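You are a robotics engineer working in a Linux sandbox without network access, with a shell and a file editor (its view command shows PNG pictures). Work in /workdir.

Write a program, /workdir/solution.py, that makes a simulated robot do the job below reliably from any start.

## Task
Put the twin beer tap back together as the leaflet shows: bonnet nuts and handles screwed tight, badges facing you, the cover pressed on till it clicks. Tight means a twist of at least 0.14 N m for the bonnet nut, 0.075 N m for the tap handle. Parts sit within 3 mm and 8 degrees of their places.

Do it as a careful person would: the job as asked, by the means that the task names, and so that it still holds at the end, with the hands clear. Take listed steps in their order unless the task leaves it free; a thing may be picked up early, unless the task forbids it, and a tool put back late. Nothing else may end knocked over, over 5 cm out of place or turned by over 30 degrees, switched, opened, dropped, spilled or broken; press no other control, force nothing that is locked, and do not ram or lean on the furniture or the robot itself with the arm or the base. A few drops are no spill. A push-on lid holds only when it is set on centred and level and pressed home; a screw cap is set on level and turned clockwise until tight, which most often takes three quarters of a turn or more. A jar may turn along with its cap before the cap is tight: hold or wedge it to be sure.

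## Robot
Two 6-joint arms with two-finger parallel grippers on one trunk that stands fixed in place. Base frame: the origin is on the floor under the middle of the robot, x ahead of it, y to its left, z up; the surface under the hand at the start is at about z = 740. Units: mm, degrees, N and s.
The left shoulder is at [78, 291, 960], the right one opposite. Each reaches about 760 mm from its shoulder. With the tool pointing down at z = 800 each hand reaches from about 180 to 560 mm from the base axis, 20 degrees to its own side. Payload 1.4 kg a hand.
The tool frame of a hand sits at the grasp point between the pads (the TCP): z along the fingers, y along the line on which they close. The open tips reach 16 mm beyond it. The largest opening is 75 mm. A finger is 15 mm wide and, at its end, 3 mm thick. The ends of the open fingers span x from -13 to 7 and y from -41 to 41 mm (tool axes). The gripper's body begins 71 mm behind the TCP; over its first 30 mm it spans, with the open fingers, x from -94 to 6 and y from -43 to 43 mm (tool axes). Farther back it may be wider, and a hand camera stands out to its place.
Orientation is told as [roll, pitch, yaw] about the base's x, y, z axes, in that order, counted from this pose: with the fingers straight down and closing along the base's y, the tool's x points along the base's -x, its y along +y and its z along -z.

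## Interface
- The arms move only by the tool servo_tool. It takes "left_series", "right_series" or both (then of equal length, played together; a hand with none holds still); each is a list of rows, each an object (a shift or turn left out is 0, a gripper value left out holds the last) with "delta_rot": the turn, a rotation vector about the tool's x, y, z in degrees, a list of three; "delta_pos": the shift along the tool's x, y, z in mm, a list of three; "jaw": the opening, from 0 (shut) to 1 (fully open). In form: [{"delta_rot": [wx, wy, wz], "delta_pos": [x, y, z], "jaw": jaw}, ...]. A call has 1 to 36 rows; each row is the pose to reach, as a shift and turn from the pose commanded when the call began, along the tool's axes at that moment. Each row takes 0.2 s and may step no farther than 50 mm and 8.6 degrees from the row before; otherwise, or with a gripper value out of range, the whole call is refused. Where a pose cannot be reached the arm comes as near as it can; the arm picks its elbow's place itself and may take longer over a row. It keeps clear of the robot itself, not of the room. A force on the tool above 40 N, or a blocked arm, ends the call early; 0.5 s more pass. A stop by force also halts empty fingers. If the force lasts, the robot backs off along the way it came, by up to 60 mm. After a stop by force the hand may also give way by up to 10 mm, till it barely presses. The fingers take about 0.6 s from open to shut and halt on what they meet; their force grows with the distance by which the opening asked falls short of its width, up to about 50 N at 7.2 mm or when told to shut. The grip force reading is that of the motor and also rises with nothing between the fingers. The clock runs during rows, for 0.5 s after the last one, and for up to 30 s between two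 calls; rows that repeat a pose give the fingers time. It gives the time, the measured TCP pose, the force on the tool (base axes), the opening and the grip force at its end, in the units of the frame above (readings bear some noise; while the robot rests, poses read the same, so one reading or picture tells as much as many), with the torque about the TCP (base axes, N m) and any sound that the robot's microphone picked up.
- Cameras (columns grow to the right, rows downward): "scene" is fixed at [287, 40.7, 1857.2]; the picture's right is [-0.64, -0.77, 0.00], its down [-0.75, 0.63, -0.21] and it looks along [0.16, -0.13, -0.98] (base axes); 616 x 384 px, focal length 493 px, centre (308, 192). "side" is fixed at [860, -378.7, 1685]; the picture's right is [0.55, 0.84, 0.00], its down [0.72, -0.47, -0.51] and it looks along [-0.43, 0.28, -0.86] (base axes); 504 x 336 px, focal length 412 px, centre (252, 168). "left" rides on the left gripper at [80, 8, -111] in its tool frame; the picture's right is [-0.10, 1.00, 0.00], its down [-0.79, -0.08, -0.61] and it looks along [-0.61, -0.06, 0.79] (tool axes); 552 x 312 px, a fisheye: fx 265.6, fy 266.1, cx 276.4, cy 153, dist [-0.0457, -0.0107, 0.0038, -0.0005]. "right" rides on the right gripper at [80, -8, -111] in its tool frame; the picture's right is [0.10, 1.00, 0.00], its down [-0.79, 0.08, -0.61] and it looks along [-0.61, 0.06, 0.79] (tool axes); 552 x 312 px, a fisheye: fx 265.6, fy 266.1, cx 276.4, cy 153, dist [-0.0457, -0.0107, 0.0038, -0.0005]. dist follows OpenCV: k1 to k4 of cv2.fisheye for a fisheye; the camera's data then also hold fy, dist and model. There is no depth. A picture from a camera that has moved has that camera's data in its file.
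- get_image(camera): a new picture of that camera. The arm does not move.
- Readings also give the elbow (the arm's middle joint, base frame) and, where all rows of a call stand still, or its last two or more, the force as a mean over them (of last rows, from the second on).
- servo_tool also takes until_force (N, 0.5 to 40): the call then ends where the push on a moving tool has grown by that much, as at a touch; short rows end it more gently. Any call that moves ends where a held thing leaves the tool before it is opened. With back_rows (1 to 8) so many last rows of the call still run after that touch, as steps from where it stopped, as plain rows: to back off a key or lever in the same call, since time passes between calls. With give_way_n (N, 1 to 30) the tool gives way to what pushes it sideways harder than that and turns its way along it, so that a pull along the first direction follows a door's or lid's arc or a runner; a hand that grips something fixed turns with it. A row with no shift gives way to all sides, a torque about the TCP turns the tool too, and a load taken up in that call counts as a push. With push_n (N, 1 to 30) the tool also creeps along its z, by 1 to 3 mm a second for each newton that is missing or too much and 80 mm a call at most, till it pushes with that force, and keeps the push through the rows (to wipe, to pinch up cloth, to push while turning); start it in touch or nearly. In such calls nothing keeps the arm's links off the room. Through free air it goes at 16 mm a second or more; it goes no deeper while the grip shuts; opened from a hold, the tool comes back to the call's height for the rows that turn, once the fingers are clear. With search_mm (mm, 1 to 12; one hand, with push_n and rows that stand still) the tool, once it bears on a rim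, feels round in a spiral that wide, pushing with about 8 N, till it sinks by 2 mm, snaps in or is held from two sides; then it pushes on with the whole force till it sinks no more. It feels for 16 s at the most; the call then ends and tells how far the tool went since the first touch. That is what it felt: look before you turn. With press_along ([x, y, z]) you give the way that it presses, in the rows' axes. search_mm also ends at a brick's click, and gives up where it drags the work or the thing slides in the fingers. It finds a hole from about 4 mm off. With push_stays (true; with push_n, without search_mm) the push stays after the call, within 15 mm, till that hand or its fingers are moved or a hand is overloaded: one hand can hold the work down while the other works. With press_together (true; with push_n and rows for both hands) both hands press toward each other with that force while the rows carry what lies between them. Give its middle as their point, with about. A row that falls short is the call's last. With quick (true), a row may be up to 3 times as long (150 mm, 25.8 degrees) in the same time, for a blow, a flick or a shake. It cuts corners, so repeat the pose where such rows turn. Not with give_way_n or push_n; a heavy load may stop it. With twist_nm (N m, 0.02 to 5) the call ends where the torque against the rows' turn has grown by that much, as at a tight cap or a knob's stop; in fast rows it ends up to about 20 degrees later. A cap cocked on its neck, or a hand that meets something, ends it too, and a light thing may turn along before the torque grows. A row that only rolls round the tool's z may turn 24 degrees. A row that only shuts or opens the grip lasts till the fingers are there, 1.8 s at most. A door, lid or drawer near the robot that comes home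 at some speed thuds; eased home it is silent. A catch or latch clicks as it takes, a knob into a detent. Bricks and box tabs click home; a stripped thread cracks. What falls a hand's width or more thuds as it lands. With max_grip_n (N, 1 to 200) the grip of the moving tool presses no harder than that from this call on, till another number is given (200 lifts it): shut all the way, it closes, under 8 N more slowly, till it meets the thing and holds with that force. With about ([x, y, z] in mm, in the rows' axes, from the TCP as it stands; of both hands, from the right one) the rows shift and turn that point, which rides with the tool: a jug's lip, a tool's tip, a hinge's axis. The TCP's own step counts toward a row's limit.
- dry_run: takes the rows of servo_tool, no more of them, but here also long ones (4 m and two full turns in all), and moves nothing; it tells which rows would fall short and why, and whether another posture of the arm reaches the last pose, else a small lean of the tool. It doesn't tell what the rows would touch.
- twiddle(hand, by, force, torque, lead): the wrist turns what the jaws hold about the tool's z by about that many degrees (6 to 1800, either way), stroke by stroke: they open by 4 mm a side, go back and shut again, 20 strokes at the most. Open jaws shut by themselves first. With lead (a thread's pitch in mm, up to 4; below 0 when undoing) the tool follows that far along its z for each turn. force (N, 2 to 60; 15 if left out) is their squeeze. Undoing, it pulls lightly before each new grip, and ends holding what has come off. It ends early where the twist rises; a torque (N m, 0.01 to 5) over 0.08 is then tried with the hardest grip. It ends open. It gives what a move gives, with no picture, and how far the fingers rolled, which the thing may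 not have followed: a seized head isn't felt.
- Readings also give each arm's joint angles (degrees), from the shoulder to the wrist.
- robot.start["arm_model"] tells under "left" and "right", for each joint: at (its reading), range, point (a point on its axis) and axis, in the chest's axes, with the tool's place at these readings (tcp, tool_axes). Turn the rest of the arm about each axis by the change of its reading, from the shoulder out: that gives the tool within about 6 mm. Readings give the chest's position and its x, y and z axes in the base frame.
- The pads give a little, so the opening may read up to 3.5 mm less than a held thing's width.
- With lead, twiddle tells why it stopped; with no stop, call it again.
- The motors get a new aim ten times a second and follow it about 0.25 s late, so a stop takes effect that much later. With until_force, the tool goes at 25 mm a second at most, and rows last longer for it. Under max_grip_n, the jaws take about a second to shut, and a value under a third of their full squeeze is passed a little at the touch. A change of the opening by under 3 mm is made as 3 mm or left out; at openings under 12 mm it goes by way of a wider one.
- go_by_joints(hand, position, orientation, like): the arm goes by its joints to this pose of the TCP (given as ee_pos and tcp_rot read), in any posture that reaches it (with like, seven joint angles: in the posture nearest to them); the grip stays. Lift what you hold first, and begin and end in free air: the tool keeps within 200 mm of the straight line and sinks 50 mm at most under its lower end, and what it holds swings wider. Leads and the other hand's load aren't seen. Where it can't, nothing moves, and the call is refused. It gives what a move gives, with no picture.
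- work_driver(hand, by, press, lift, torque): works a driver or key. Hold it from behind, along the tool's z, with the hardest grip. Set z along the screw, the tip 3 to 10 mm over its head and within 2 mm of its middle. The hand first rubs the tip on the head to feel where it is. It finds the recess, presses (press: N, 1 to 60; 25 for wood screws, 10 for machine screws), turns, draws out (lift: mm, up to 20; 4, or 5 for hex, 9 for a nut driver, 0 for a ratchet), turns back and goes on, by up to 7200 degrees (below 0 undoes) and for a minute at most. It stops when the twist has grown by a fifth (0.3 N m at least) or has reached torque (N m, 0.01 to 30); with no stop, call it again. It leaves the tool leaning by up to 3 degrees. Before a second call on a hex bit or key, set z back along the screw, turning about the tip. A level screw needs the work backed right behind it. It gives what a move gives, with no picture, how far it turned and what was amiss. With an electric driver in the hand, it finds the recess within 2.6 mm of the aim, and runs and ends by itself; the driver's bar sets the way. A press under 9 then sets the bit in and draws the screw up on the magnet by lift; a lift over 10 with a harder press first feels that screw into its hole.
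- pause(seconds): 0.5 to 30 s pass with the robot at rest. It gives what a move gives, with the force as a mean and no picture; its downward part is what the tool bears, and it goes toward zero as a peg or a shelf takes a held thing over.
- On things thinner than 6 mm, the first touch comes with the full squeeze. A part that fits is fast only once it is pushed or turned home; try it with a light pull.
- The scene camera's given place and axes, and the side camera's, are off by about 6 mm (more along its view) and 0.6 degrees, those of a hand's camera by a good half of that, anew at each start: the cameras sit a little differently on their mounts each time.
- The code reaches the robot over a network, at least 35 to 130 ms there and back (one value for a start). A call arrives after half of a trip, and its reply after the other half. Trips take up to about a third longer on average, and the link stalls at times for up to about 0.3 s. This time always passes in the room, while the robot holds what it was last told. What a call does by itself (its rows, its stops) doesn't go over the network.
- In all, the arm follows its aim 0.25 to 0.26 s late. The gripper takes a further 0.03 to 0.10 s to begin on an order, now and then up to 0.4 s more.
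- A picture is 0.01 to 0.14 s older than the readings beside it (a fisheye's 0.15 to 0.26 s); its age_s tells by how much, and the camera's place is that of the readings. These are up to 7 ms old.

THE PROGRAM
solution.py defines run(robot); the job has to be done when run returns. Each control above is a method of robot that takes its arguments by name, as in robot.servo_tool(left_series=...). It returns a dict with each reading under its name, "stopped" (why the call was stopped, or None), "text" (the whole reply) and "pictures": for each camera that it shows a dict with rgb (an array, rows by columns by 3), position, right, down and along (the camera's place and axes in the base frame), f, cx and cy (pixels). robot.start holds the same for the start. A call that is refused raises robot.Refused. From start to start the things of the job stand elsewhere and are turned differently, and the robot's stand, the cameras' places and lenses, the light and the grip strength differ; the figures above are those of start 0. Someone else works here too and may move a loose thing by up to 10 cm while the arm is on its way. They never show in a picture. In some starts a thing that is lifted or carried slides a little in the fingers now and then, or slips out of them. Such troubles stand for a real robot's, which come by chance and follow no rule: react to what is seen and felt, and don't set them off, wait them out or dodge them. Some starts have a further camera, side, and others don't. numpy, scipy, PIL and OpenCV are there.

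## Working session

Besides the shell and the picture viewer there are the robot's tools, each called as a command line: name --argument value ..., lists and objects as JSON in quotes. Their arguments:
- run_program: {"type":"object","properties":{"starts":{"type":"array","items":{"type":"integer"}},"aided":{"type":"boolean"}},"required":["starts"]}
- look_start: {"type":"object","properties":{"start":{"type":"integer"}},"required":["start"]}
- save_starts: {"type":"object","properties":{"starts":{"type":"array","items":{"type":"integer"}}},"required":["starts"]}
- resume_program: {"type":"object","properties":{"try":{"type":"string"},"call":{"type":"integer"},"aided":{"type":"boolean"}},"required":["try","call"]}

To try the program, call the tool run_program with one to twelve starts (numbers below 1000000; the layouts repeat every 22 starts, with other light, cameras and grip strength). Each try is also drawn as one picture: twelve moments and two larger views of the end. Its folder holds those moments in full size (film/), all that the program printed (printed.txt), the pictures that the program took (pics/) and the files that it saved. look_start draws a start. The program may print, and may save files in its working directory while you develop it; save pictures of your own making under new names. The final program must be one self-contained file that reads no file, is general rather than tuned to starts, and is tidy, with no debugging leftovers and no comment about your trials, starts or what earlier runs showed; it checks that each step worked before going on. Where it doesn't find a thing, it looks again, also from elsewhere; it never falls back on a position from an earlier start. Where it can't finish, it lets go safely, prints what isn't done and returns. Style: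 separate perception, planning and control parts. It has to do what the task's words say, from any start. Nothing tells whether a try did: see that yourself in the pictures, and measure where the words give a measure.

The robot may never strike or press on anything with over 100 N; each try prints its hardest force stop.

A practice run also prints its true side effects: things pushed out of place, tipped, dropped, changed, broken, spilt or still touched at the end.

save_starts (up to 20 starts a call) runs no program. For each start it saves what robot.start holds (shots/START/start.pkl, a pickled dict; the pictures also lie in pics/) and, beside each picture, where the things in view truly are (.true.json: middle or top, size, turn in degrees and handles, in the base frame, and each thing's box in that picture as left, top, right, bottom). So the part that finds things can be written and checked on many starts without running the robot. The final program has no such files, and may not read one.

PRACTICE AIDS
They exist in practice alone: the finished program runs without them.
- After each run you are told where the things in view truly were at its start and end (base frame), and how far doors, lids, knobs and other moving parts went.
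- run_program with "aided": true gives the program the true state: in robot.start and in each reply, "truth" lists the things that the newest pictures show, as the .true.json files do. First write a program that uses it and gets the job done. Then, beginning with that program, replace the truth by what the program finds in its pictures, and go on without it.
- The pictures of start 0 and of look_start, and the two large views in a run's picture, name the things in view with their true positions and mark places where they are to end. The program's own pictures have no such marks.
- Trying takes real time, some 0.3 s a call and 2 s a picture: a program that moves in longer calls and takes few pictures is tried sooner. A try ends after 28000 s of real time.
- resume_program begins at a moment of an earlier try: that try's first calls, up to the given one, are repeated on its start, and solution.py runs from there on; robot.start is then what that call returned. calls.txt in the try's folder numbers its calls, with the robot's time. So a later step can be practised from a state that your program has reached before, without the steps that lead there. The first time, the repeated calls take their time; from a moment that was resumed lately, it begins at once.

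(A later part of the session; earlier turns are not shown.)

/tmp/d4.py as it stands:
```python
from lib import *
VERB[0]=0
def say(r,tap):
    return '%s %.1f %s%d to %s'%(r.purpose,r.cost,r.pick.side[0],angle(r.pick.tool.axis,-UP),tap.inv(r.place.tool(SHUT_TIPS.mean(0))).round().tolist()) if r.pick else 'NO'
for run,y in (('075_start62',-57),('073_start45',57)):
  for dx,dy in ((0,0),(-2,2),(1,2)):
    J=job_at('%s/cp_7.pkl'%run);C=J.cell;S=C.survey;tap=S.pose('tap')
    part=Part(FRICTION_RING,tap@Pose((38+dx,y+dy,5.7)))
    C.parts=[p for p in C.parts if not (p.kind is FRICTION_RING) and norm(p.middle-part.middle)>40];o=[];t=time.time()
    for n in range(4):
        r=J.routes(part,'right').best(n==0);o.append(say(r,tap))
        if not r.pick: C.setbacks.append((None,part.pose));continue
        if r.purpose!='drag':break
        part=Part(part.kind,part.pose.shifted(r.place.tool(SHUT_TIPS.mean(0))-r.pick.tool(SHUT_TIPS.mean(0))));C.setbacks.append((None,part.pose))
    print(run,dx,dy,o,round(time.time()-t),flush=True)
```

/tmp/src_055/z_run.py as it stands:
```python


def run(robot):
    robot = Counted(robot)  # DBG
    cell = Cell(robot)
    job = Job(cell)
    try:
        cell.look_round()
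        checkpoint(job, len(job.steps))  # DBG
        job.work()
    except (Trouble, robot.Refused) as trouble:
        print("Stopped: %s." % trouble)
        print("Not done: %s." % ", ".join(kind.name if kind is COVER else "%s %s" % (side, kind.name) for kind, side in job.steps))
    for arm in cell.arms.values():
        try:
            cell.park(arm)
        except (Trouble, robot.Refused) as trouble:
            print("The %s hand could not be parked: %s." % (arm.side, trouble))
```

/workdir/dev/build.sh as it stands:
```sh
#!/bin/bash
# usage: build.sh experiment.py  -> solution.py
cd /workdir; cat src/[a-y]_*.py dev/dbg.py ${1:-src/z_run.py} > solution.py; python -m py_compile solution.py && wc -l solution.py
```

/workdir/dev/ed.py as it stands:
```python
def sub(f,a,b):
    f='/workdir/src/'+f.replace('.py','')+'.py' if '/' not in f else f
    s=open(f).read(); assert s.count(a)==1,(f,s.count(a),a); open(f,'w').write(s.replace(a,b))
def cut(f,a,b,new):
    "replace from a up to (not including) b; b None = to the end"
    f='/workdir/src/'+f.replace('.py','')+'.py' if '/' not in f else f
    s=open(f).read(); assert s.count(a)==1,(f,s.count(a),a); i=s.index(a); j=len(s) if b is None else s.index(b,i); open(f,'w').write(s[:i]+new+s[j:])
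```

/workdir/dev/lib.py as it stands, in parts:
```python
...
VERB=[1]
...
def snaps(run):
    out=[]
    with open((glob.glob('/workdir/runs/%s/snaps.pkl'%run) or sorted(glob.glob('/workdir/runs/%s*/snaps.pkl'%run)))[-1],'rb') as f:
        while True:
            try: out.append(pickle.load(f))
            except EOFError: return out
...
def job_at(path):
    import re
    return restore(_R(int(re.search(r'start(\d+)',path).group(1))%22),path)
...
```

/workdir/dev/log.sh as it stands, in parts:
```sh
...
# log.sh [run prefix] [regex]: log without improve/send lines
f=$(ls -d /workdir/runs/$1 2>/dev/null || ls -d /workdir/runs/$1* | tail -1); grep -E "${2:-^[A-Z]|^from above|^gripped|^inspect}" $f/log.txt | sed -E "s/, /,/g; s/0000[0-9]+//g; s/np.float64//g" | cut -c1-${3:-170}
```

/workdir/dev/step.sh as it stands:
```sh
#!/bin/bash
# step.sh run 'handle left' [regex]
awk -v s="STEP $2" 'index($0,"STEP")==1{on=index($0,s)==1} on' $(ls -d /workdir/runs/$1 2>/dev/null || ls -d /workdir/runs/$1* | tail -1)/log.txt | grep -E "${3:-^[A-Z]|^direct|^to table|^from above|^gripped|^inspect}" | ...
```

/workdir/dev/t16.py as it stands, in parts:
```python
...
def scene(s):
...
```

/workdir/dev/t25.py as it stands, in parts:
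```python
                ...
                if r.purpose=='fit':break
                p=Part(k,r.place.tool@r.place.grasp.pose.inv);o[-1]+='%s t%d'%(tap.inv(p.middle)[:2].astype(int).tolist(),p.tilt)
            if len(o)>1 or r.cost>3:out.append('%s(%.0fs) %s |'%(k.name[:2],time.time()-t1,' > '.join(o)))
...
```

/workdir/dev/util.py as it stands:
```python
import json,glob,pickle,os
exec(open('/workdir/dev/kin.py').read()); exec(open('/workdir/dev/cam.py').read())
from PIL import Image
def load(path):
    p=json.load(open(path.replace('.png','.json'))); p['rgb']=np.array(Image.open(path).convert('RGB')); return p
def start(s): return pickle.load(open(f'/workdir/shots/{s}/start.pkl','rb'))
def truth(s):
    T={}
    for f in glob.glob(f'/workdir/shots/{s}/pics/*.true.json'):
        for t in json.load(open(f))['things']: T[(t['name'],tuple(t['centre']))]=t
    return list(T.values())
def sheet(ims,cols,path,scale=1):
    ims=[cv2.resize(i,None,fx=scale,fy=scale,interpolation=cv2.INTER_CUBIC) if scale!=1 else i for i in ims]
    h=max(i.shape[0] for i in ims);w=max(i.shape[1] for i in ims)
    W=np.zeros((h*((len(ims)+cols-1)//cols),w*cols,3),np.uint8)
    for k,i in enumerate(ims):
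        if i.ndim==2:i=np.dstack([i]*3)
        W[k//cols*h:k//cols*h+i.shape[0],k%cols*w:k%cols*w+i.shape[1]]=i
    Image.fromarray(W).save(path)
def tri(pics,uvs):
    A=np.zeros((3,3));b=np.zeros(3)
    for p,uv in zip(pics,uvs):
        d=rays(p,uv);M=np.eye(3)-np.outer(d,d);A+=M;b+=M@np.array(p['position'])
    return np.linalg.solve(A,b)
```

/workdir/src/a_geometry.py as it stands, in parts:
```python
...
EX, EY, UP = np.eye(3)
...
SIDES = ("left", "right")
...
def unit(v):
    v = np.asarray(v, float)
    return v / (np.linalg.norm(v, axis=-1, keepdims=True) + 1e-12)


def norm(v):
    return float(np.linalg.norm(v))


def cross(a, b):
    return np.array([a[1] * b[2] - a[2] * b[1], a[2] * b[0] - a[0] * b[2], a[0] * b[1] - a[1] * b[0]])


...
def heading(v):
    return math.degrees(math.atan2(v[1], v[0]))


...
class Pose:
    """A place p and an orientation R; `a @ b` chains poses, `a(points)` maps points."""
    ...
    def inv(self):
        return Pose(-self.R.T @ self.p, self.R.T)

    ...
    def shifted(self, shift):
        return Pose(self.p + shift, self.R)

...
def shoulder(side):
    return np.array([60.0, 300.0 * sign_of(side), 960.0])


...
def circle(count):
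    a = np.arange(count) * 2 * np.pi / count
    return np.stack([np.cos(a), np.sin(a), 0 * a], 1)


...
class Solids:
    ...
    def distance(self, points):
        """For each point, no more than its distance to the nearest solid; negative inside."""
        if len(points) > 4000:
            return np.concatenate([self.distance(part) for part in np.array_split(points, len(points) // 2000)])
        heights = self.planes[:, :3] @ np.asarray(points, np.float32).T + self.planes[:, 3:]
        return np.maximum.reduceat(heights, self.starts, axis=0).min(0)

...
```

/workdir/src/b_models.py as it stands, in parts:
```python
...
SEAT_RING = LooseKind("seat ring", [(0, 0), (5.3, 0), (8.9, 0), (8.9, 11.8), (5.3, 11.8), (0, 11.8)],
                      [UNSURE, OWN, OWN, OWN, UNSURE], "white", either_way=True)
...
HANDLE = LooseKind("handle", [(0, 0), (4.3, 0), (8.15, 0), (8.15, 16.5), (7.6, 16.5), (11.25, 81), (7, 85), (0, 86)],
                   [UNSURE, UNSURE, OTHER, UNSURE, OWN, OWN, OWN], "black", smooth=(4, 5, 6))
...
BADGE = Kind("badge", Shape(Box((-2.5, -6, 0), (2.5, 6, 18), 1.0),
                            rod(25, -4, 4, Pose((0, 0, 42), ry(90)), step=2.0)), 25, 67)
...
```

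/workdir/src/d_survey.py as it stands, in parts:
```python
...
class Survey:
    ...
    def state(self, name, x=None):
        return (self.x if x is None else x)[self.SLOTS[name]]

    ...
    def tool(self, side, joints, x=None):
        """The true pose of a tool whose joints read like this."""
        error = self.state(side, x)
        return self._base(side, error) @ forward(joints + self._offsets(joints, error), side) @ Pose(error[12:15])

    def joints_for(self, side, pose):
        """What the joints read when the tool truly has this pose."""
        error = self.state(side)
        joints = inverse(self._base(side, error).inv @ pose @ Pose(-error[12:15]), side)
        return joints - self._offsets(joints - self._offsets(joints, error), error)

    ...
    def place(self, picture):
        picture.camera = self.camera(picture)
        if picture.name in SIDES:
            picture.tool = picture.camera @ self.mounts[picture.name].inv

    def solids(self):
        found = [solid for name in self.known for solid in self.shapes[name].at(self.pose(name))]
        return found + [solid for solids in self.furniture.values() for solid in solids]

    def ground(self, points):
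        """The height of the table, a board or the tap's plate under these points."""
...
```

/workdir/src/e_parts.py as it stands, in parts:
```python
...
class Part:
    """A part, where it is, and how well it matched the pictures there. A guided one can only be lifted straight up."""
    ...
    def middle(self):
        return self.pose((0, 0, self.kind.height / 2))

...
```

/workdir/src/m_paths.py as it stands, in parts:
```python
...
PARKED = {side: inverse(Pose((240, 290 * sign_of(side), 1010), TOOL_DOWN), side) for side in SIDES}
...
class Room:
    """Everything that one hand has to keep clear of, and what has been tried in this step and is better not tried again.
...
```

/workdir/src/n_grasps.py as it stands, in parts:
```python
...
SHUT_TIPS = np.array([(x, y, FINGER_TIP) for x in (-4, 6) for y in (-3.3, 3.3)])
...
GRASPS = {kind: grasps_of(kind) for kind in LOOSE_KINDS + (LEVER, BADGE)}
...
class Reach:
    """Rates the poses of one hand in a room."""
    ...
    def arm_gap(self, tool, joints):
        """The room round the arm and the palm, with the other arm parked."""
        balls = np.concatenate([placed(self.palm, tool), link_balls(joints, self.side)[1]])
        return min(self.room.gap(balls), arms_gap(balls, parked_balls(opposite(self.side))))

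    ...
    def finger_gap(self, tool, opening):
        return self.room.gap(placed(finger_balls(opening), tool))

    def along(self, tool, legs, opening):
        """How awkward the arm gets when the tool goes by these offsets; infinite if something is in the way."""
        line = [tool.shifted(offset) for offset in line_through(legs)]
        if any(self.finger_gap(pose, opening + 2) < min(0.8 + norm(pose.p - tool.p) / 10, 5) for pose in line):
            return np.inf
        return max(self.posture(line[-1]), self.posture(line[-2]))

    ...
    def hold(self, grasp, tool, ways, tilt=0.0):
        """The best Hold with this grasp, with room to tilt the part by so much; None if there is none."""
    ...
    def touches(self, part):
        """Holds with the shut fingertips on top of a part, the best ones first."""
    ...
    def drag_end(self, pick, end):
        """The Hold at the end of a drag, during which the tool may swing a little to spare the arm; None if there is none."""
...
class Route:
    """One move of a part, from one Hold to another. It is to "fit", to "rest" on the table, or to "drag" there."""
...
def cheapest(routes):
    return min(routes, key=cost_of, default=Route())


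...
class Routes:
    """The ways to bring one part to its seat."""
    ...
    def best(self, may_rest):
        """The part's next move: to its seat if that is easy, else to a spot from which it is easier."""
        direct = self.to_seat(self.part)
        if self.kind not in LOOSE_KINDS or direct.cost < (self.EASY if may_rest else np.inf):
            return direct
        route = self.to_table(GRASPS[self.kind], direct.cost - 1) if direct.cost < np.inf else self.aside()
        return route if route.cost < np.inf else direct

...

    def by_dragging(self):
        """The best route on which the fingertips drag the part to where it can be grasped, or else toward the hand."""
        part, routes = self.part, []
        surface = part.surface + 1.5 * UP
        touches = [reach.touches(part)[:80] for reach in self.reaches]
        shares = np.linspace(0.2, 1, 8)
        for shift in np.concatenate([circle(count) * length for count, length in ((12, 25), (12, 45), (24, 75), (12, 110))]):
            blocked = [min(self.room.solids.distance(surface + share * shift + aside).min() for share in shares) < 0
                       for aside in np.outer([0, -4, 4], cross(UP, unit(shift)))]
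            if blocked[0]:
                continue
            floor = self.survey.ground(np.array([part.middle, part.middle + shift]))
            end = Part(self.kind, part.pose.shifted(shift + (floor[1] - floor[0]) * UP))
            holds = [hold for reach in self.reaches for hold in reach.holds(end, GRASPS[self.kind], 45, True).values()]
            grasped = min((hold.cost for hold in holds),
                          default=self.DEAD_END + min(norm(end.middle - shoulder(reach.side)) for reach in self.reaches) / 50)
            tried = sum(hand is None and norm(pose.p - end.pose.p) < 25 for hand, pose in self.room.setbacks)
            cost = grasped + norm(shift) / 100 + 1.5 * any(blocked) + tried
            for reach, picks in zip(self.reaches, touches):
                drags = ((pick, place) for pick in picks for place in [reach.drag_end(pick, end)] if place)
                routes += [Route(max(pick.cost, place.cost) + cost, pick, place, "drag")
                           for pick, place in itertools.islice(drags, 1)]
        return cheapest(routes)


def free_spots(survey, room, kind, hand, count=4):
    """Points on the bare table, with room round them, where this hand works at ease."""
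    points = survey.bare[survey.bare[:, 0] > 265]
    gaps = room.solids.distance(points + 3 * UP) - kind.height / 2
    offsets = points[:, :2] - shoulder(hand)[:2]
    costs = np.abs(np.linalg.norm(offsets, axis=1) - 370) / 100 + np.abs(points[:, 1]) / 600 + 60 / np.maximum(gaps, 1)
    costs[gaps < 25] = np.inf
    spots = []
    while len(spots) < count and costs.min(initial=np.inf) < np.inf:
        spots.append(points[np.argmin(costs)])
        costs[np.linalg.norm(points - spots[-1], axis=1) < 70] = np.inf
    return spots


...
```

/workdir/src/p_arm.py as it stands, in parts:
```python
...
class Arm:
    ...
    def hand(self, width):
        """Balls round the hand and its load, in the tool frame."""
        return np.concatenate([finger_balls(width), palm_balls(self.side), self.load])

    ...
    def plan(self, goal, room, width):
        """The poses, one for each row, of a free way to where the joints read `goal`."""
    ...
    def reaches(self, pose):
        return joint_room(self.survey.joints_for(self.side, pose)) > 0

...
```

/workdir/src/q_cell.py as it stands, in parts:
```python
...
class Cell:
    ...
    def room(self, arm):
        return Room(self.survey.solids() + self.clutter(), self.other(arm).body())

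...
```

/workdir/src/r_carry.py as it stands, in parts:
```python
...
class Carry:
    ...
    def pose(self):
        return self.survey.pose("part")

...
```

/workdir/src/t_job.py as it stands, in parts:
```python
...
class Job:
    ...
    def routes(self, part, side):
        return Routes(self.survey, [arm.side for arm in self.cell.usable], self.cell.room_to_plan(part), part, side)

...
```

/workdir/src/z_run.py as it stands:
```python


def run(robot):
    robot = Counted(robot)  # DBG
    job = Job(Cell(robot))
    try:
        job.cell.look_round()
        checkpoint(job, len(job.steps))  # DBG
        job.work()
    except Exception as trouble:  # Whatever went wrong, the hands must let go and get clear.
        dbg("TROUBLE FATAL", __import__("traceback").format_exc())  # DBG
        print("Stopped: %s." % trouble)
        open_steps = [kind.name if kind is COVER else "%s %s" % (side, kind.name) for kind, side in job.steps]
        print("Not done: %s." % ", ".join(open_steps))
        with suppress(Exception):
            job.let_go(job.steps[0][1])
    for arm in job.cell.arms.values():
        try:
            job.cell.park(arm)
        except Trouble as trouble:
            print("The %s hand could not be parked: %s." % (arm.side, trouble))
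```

```bash
cd /workdir && head -c 600 /tmp/after_a.txt; cat dev/t16.py
```

```text
Traceback (most recent call last):
  File "/workdir/dev/t25.py", line 5, in <module>
    np.random.seed(s);S,parts=scene(s);[setattr(p,"guided",p.kind in (LEVER,BADGE)) for p in parts];t0=time.time();out=[];tap=S.pose('tap')
                              ~~~~~^^^
  File "/workdir/dev/t16.py", line 15, in scene
    if t['name']=='parts board':S.reset(('left' if tap.inv(t['centre'])[1]>0 else 'right')+' board',[*t['centre'][:2],wrap(t['yaw']+90)],[0]*3)
                                                                                                                      ^^^^
NameError: name 'wrapfrom lib import *
# direct-plan feasibility on all saved starts from truth
VERB[0]=0
import pickle
def scene(s):
    S=Survey();S.covariance*=0;T=truth(s)
    f='/workdir/dev/taps2.pkl';taps=pickle.load(open(f,'rb')) if os.path.exists(f) else {}
    if s not in taps:
        S2=Survey();d=start(s);pics=[Picture(n,d['pictures'][n]) for n in d['pictures'] if n not in SIDES]
        S2.find_tap(pics)
        for p in pics:S2.align([p]);S2.improve(p)
        S2.find_others(pics);taps=pickle.load(open(f,'rb')) if os.path.exists(f) else {};taps[s]=(S2.state('tap'),S2.furniture);pickle.dump(taps,open(f,'wb'))
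    S.reset('tap',taps[s][0],[0]*3);S.furniture=taps[s][1];S.bare=np.array(grid(np.arange(270., 560, 15), np.arange(-560., 560, 15), TABLE));tap=S.pose('tap')
    for t in T:
        if t['name']=='parts board':S.reset(('left' if tap.inv(t['centre'])[1]>0 else 'right')+' board',[*t['centre'][:2],wrap(t['yaw']+90)],[0]*3)
    parts=[]
    for t in T:
        k=NAMES.get(t['name'])
        if k:
            ax=rz(t['yaw']+180)@ry(t['tilt']%180)@UP;R=frames_along(ax[None])[0];parts.append(Part(k,Pose(np.array(t['centre'])-ax*k.height/2+[0,0,.3],R)))
    parts+=[Part(k,S.pose(sd+' board')@racked(k,sd)) for sd in SIDES for k in(LEVER,BADGE) if sd+' board' in S.known]
    return S,parts

ORDER=(COVER,SEAT_RING,LEVER,FRICTION_RING,NUT,HANDLE,BADGE)
if __name__=='__main__':
  for s in map(int,sys.argv[1:]):
    np.random.seed(s);S,parts=scene(s);t0=time.time();out=[];tap=S.pose('tap')
    for k in ORDER:
        for side in SIDES[:1 if k is COVER else 2]:
            mine=[p for p in parts if p.kind is k]
            if not mine:out.append(k.name[:4]+' none');continue
            p=max(mine,key=lambda p:tap.inv(p.middle)[1]*sign_of(side));parts.remove(p)
            room=Room(S.solids()+[x for q in parts for x in q.solids()]);goal=Part(k,tap@seat_of(k,side));best=[];n=''
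            for hand in SIDES:
                R=Reach(S,hand,room);a=R.holds(p,45,k in LOOSE_KINDS);b=R.holds(goal,ENTRY_HEIGHTS[k]-SEAT_HEIGHTS[k]+15);best.append(cheapest_pair(a,b));n+=' %d/%d'%(len(a),len(b))
            c,a,b=min(best,key=lambda v:v[0])
            out.append('%s %s'%(k.name[:2],'%.1f%s%d'%(c,a.side[0],angle(b.tool.axis,-UP)) if a else 'NO(%s t%d tap%s base%s)'%(n,p.tilt,tap.inv(p.middle).round().astype(int).tolist(),p.middle[:2].astype(int).tolist())))
            S.shapes['tap']=Shape(*S.shapes['tap'].pieces,Fixed(k.shape,seat_of(k,side)))
    print(s,'%.0fs'%(time.time()-t0),' '.join(out),flush=True)
```

```bash
cd /workdir && echo "def wrap(a): return (a+180)%360-180" >> dev/lib.py && cat > dev/plan.sh <<'E'
#!/bin/bash
# plan.sh out : offline planner over all layouts
cd /workdir; (dev/py t25.py 0 2 4 6 8 10 12 14 16 18 20 > /tmp/p_a.txt 2>&1 &  dev/py t25.py 1 3 5 7 9 11 13 15 17 19 21 > /tmp/p_b.txt 2>&1; wait)
cat /tmp/p_a.txt /tmp/p_b.txt | sed -E 's/\([0-9]+s\)//g; s/ [0-9]+s / /' | sort -n > $1
E
chmod +x dev/plan.sh; sed -i "s/p=Part(k,r.place.tool@r.place.grasp.pose.inv);/p=Part(k,p.pose.shifted(r.place.tool(SHUT_TIPS.mean(0))-r.pick.tool(SHUT_TIPS.mean(0))) if r.purpose=='drag' else r.place.tool@r.place.grasp.pose.inv);/" dev/t25.py; dev/plan.sh /tmp/a.txt; sed -i 's|min(0.8 + norm(pose.p - tool.p) / 10, 5)|min(0.8 + norm(pose.p - tool.p) / 1e9, 5)|' src/n_grasps.py; dev/plan.sh /tmp/b.txt;  sed -i 's|min(0.8 + norm(pose.p - tool.p) / 1e9, 5)|min(0.8 + norm(pose.p - tool.p) / 10, 5)|' src/n_grasps.py; diff /tmp/b.txt /tmp/a.txt | grep '^[<>]' | sort -k2,2n -s | cut -c1-330; grep -c NO /tmp/a.txt /tmp/b.txt
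```

```text
/tmp/a.txt:1
/tmp/b.txt:1
```

```bash
cd /workdir && cut -c1-260 /tmp/a.txt
```

```text
0 se R5.4r22/20[-293, 130] t90 > 1.9l30/60 | fr D2.6r52/52[-87, -1] t0 > 1.5r40/40 |
1 fr D6.0l51/42[76, 121] t0 > 1.7l30/30 |
2 ha R1.9r25/20[-244, 10] t90 > 0.8r20/70 |
3 fr D3.4r53/53[88, -130] t0 > 1.2r30/30 |
4 fr D2.7l39/39[-308, 78] t0 > 3.8l30/30 | ha NO |
5 ha R3.2r10/10[-253, 100] t90 > 0.8l10/80 |
6 bo R4.1r50/40[-314, 30] t0 > 0.9r20/20 | ha R3.6r33/30[-314, 30] t90 > 0.6r10/80 |
7 fr D7.2l53/53[74, 265] t0 > 4.9l40/40 | ha R3.3l20/0[-300, 171] t90 > 0.7r10/80 |
8 bo R2.4r30/30[-226, 71] t0 > 0.7r10/10 |
9 
10 se R8.0l14/10[-319, -51] t90 > 2.3r20/70 |
11 
12 se R4.9r0/0[-296, 153] t90 > 2.1l30/60 | ha R1.8r25/22[-296, 153] t90 > 0.8r20/70 |
13 ha R2.1l27/40[-297, 151] t90 > 0.7r20/70 |
14 bo R3.6l10/10[-262, 69] t90 > 1.8r30/60 |
15 ha R10.9l34/30[-266, -13] t90 > 0.7l10/80 |
16 se R4.0r40/40[-167, -458] t0 > 0.6r10/10 | ha R1.8r23/20[-241, 51] t90 > 0.8r20/70 |
17 se R4.1l40/40[-264, 34] t0 > 0.7l20/20 | ha R2.1l28/31[-264, 34] t90 > 0.7r14/80 |
18 se R3.7l50/50[-243, 166] t0 > 0.6r0/0 | fr R3.7l20/10[-243, 166] t90 > 1.9l30/60 | fr D5.7r20/17[63, -99] t0 > 2.0r20/20 | ha R4.8r28/30[-243, 151] t90 > 0.9l0/90 |
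19 se R5.0l14/10[-316, 73] t90 > 2.0r30/60 |
20 
21 
```

```bash
cd /workdir && grep -n "norm(pose.p - tool.p) /" src/n_grasps.py; grep -h "Route hand" runs/072_start48/log.txt runs/06*_start26/log.txt | cut -c1-100; cat > /tmp/d5.py <<'E'
from t16 import *
S,parts=scene(4);tap=S.pose('tap');print(tap.p,heading(tap.R[:,0]))
for p in parts:
    if p.kind is HANDLE: print(p.middle,tap.inv(p.middle),p.pose.axis,S.ground(p.middle[None]))
print([S.state(n) for n in S.known])
E
dev/py /tmp/d5.py
```

```text
137:        if any(self.finger_gap(pose, opening + 2) < min(0.8 + norm(pose.p - tool.p) / 10, 5) for pose in line):
Route hand drag 2.82 ('left', 29, 29) [-59.0, 119.0, 10.0] 88
Route hand fit 1.22 ('left', 27, 60) [-5.0, 163.0, 10.0] 87
Route hand fit 1.52 ('left', 20, 70) [-243.0, -272.0, 12.0] 87
Route hand inf [-459.0, 17.0, 10.0] 87
Route hand fit 1.73 ('left', 37, 50) [-242.0, -273.0, 11.0] 87
Route hand inf [-57.0, 119.0, 10.0] 87
Route hand rest 3.53 ('left', 25, 27) [-60.0, 120.0, 16.0] 88
Route hand drag 2.82 ('left', 19, 19) [-60.0, 120.0, 10.0] 87
Route hand fit 3.79 ('left', 28, 70) [-42.0, 154.0, 13.0] 89
[487.72 404.51 740.  ] 44.76260055095009
[363.  447.  751.3] [-58.64 117.99  11.3 ] [-0.91  0.42  0.03] [740.]
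[511.   41.  751.3] [-239.44 -274.5    11.3 ] [0.19 0.98 0.05] [740.]
[array([487.72, 404.51,  44.76]), array([257., 532.,  13.])]
```

```bash
cd /workdir && cat > /tmp/d6.py <<'E'
from lib import *
VERB[0]=0
J=job_at('072_start48/cp_4.pkl');C=J.cell;S=C.survey;tap=S.pose('tap')
part=min((p for p in C.parts if p.kind is HANDLE),key=lambda p:norm(p.middle-tap((-59,119,10))));print(tap.inv(part.middle),part.pose.axis,[(p.kind.name,tap.inv(p.middle).round().tolist(),round(p.match,2)) for p in C.parts if p.match>.55])
for k in range(3):
    R=J.routes(part,'left');T=[r.touches(part) for r in R.reaches];print([len(t) for t in T],[round(h.cost,1) for h in T[0][:4]])
    r=R.best(True);print(r.purpose,r.cost,r.pick and tap.inv(r.place.tool(SHUT_TIPS.mean(0))));C.setbacks.append((None,part.pose.shifted(500*UP)))
surface=part.surface+1.5*UP;print('own',R.room.solids.distance(surface).min());shares=np.linspace(.2,1,8);o=[]
for count,length in ((12,25),(12,45),(24,75),(12,110)):
  for shift in circle(count)*length:
    if min(R.room.solids.distance(surface+s*shift).min() for s in shares)<0: continue
    end=Part(part.kind,part.pose.shifted(shift));o.append(((tap.R.T@shift)[:2].round().tolist(),sum(R.reaches[0].drag_end(p,end) is not None for p in T[0][:80])))
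print(o)
E
dev/py /tmp/d6.py | sed 's/np.float64//g'
```

```text
[-44.88 132.82  10.39] [ 0.08 -1.    0.05] [('handle', [-45.0, 133.0, 10.0], (0.86)), ('handle', [-241.0, -273.0, 11.0], (0.75)), ('seat ring', [-78.0, 91.0, 11.0], (0.79)), ('bonnet nut', [-75.0, 106.0, 17.0], (0.61)), ('bonnet nut', [-59.0, 126.0, 17.0], (0.56)), ('bonnet nut', [362.0, 137.0, 18.0], (0.66)), ('bonnet nut', [-414.0, 34.0, 24.0], (0.63)), ('badge', [-81.0, 170.0, 44.0], 1.0), ('badge', [18.0, -201.0, 44.0], 1.0)]
[0] []
rest 3.981979982536173 [-351.8  -177.29    6.75]
[0] []
rest 3.981979982536173 [-351.8  -177.29    6.75]
[0] []
rest 3.981979982536173 [-351.8  -177.29    6.75]
own -14.107117
[]
```

```bash
cd /workdir && sed -i 's|^part=min.*|ax=unit(np.array([-.91,.42,.04]));part=Part(HANDLE,Pose(tap((-59,119,10.4))-43*ax,frames_along(ax[None])[0]));C.parts=[p for p in C.parts if p.kind is BADGE]|' /tmp/d6.py && dev/py /tmp/d6.py | sed 's/np.float64//g'; cat > /tmp/d7.py <<'E'
from t16 import *
S,parts=scene(4);tap=S.pose('tap');p=[q for q in parts if q.kind is HANDLE][0]
room=Room(S.solids()+[x for q in parts if q.kind is BADGE for x in q.solids()]);R=Routes(S,SIDES,room,p,'left')
print([len(r.touches(p)) for r in R.reaches],room.solids.distance(p.surface+1.5*UP).min(),R.best(True).cost,S.known)
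E
dev/py /tmp/d7.py
```

```text
[323] [(1.6), (1.6), (1.6), (1.6)]
fit inf None
[326] [(1.6), (1.6), (1.6), (1.6)]
fit inf None
[326] [(1.6), (1.6), (1.6), (1.6)]
fit inf None
own -4.3773804
[]
[355, 0] -4.923462 inf ['tap', 'left board']
```

```bash
cd /workdir && grep -h -B3 "Route hand drag" runs/072_start48/log.txt | cut -c1-120; sed -i 's|\[-.91,.42,.04\]|[.08,-1,.05]|' /tmp/d6.py && dev/py /tmp/d6.py | sed 's/np.float64//g' | cut -c1-900; python -c "
import json
for t in json.load(open('shots/4/pics/000_scene.true.json')):
    if 'handle' in t['name']: print(t)"
```

```text
measure bonnet nut [(1, -22, 0.46, 0.35), (91, -128, 0.38, 0.41), (179, 132, 0.5, 0.34), (93, 55, 0.21, 0.4)]
measure handle [(119, -11, 0.41, 0.51), (88, 41, 0.14, 0.34)]
measure cover [(57, 8, 0.72, 0.6), (0, -136, 0.09, 0.35)]
Route hand drag 2.82 ('left', 29, 29) [-59.0, 119.0, 10.0] 88
[323] [(1.6), (1.6), (1.6), (1.6)]
drag 4.046303597985145 [-30.64 148.5   21.84]
[323] [(1.6), (1.6), (1.6), (1.6)]
drag 4.026442534838104 [-30.14 148.47  20.87]
[325] [(1.6), (1.6), (1.6), (1.6)]
drag 4.032243615442168 [-29.93 148.37  20.75]
own 1.8294678
[([18.0, 18.0], 80), ([32.0, 32.0], 76), ([53.0, 53.0], 73), ([78.0, 78.0], 69)]Traceback (most recent call last):
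  File "<string>", line 4, in <module>
    if 'handle' in t['name']: print(t)
                   ~^^^^^^^^
TypeError: string indices must be integers, not 'str'
```

```bash
cd /workdir && cat > /tmp/e.py <<'E'
from ed import *
cut('n_grasps','''    def by_dragging(self):''','''

def free_spots''','''    def after_drag(self, shift):
        """The part after it was dragged by this much, and the cost of that; infinite if it would run into something."""
        part, solids = self.part, self.room.solids
        surface = part.surface + 1.5 * UP
        least = min(0.0, solids.distance(surface).min() - 0.5)
        blocked = [min(solids.distance(surface + share * shift + aside).min() for share in np.linspace(0.2, 1, 8)) < least
                   for aside in np.outer([0, -4, 4], cross(UP, unit(shift)))]
        floor = self.survey.ground(np.array([part.middle, part.middle + shift]))
        end = Part(self.kind, part.pose.shifted(shift + (floor[1] - floor[0]) * UP))
        if blocked[0]:
            return end, np.inf
        holds = [hold for reach in self.reaches for hold in reach.holds(end, GRASPS[self.kind], 45, True).values()]
        distance = min(norm(end.middle - shoulder(reach.side)) for reach in self.reaches)
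        tried = sum(hand is None and norm(pose.p - end.pose.p) < 25 for hand, pose in self.room.setbacks)
        grasping = min((hold.cost for hold in holds), default=self.DEAD_END + distance / 50)
        return end, grasping + norm(shift) / 100 + 1.5 * any(blocked) + tried

    def by_dragging(self):
        """The best route on which the fingertips drag the part to where it can be grasped, or else toward the hand."""
        routes, touches = [], [reach.touches(self.part)[:80] for reach in self.reaches]
        for shift in np.concatenate([circle(count) * length for count, length in ((12, 25), (12, 45), (24, 75), (12, 110))]):
            end, cost = self.after_drag(shift)
            for reach, picks in zip(self.reaches, touches) if cost < np.inf else ():
                drags = ((pick, place) for pick in picks for place in [reach.drag_end(pick, end)] if place)
                routes += [Route(max(pick.cost, place.cost) + cost, pick, place, "drag")
                           for pick, place in itertools.islice(drags, 1)]
        return cheapest(routes)
''')
E
dev/py /tmp/e.py; dev/py /tmp/d4.py;  dev/step.sh 075_start54 'seat ring right' '^(TROUBLE|Route|gripped|NARROW|T |  send)' 130 | grep -n -A12 "handle slipped" | head -30
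```

```text
075_start62 0 0 ['drag 7.9 r20 to [62.0, -127.0, 10.0]', 'fit 1.4 r20 to [-73.0, -70.0, 118.0]'] 8
075_start62 -2 2 ['NO', 'drag 8.8 r26 to [81.0, -79.0, 10.0]', 'fit 1.7 r20 to [-73.0, -70.0, 118.0]'] 15
075_start62 1 2 ['drag 7.0 r21 to [65.0, -126.0, 10.0]', 'fit 1.4 r20 to [-73.0, -70.0, 118.0]'] 8
073_start45 0 0 ['drag 6.4 l51 to [60.0, 131.0, 11.0]', 'fit 1.6 l30 to [-73.0, -72.0, 118.0]'] 9
073_start45 -2 2 ['drag 6.9 l50 to [58.0, 132.0, 11.0]', 'fit 1.7 l30 to [-73.0, -72.0, 118.0]'] 9
073_start45 1 2 ['drag 6.0 l49 to [80.0, 126.0, 11.0]', 'fit 1.7 l30 to [-73.0, -72.0, 118.0]'] 10
53:TROUBLE seat ring right the handle slipped out of the fingers
54-  send l 2 to [415.7,-39.1,801.6] err [0.2,0.1,0.2] [0.0,0.0,0.0] F [0.3,-0.4,-0.6] T [0.0,-0.02,0.04] w 12.0 0.0 {'max_grip_n': 2
55-  send l 4 to [415.7,-39.1,825.5] err [0.1,-0.2,-1.0] [-0.1,-0.1,0.0] F [1.3,-1.2,-1.9] T [-0.01,0.01,0.02] w 12.0 0.0  
56-  send r 2 to [241.2,-285.3,1011.8] err [1.6,1.0,1.3] [0.3,0.1,0.3] F [-0.3,-0.2,0.0] T [-0.05,0.0,-0.01] w 12.0 0.1 {'max_grip_n'
57-  send l 14 to [242.3,292.0,1009.5] err [0.7,0.8,0.5] [0.2,-0.2,0.2] F [3.0,-0.2,0.9] T [0.02,-0.04,-0.01] w 12.0 0.1  
58-  send r 9 to [319.4,-37.6,896.6] err [0.3,1.4,2.1] [0.3,0.3,0.5] F [-2.3,-2.4,-1.8] T [-0.03,0.04,-0.02] w 12.0 0.1  
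59-  send r 9 to [360.0,-76.2,895.9] err [0.9,1.5,1.4] [0.2,0.0,0.1] F [0.7,1.5,0.1] T [0.02,0.02,-0.01] w 12.0 0.1  
60-  send r 11 to [241.7,-284.2,1011.5] err [2.1,2.2,1.0] [0.5,0.0,0.5] F [-0.1,-0.2,-0.4] T [0.01,-0.02,0.01] w 12.0 0.1  
61-  send r 10 to [346.2,-39.1,837.0] err [-1.8,2.6,3.6] [0.4,0.6,0.3] F [-1.5,-2.6,0.8] T [0.0,0.04,0.03] w 12.0 0.1  
62-  send r 9 to [366.6,-60.0,835.0] err [-1.0,1.6,1.8] [0.0,0.1,-0.3] F [0.8,2.2,0.5] T [-0.04,0.02,-0.06] w 12.0 0.1  
63-  send r 16 to [431.1,-1.0,834.3] err [-1.6,2.5,3.0] [0.2,0.5,0.6] F [-4.9,-4.0,-0.7] T [-0.08,0.02,-0.01] w 12.0 0.1  
64-  send r 23 to [486.4,-98.5,883.2] err [0.8,2.2,0.8] [0.0,0.0,-0.2] F [-1.7,0.3,-1.8] T [-0.05,-0.04,-0.01] w 12.0 0.0  
65-Route seat rest 11.65 ('left',20,0) [-113.0,-57.0,9.0] 91
```

```bash
cd /workdir && grep -B8 "Route seat rest 11.65" runs/075_start54/log.txt | grep -E "^(measure|inspect)" | cut -c1-150; cat > /tmp/d8.py <<'E'
from lib import *
VERB[0]=0
J=job_at('075_start54/cp_11.pkl');C=J.cell;S=C.survey;tap=S.pose('tap')
sn={s['no']:s for s in snaps('075_start54')};d=sn[25];P=Pose(*d['pic']['camera'])@Pose(*d['seen']);part=Part(SEAT_RING,P)
C.parts=[p for p in C.parts if p.match>.7 and norm(p.middle-part.middle)>100 or p.guided]+[part]
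for a in C.arms.values(): a.joints=PARKED[a.side];a.width=12
for n in range(5):
    r=J.routes(part,'right').best(False);h=r.pick
    if not h: print('NO');C.setbacks.append((None,part.pose));continue
    arm=C.arms[h.side];hov=h.tool.shifted(h.access);R=Reach(S,h.side,C.room(arm))
    try: arm.plan(arm.joints_for(hov),C.room(arm),h.opening);ok='ok'
    except Trouble: ok='NO WAY'
    print(r.purpose,round(r.cost,1),h.side,'access',tap.R.T@h.access,'axis',tap.R.T@h.tool.axis,'open',h.opening,'gap',round(R.finger_gap(hov,h.opening),1),round(R.arm_gap(hov,arm.joints_for(hov)),1),ok,flush=True)
    C.setbacks.append((h.side,h.tool))
E
dev/py /tmp/d8.py
```

```text
measure handle [(87, -42, 0.91, 0.7), (87, -42, 0.92, 0.71)]
measure seat ring [(91, -44, 0.95, 0.75), (63, 147, 0.87, 0.62), (0, 18, 0.79, 0.49)]
inspect seat ring [468.56, -16.2, 748.93] 90.7 0.85
measure handle [(87, -41, 0.85, 0.75), (87, -41, 0.85, 0.75)]
drag 2.6 left access [-16.76  20.82  36.2 ] axis [ 0.48 -0.6  -0.64] open 0 gap 20.4 33.0 ok
drag 2.7 left access [-21.36  14.16  36.99] axis [ 0.62 -0.41 -0.67] open 0 gap 16.3 35.1 ok
drag 2.7 left access [-18.08  17.17  37.46] axis [ 0.53 -0.5  -0.69] open 0 gap 18.2 36.8 ok
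drag 2.8 left access [-22.02  15.97  35.85] axis [ 0.63 -0.46 -0.63] open 0 gap 18.1 34.4 ok
drag 2.9 left access [-17.47  10.11  40.22] axis [ 0.52 -0.3  -0.8 ] open 0 gap 11.3 35.1 ok
```

```bash
cd /workdir && cat > /tmp/e.py <<'E'
from ed import *
sub('n_grasps','''        return end, grasping + norm(shift) / 100 + 1.5 * any(blocked) + tried
''','''        rolling = norm(cross(unit(shift), part.pose.axis)) * (45 < part.tilt < 135)
        return end, grasping + norm(shift) / 100 + 1.5 * any(blocked) + tried + 2 * rolling
''')
E
dev/py /tmp/e.py; dev/build.sh
```

```text
3028 solution.py
```

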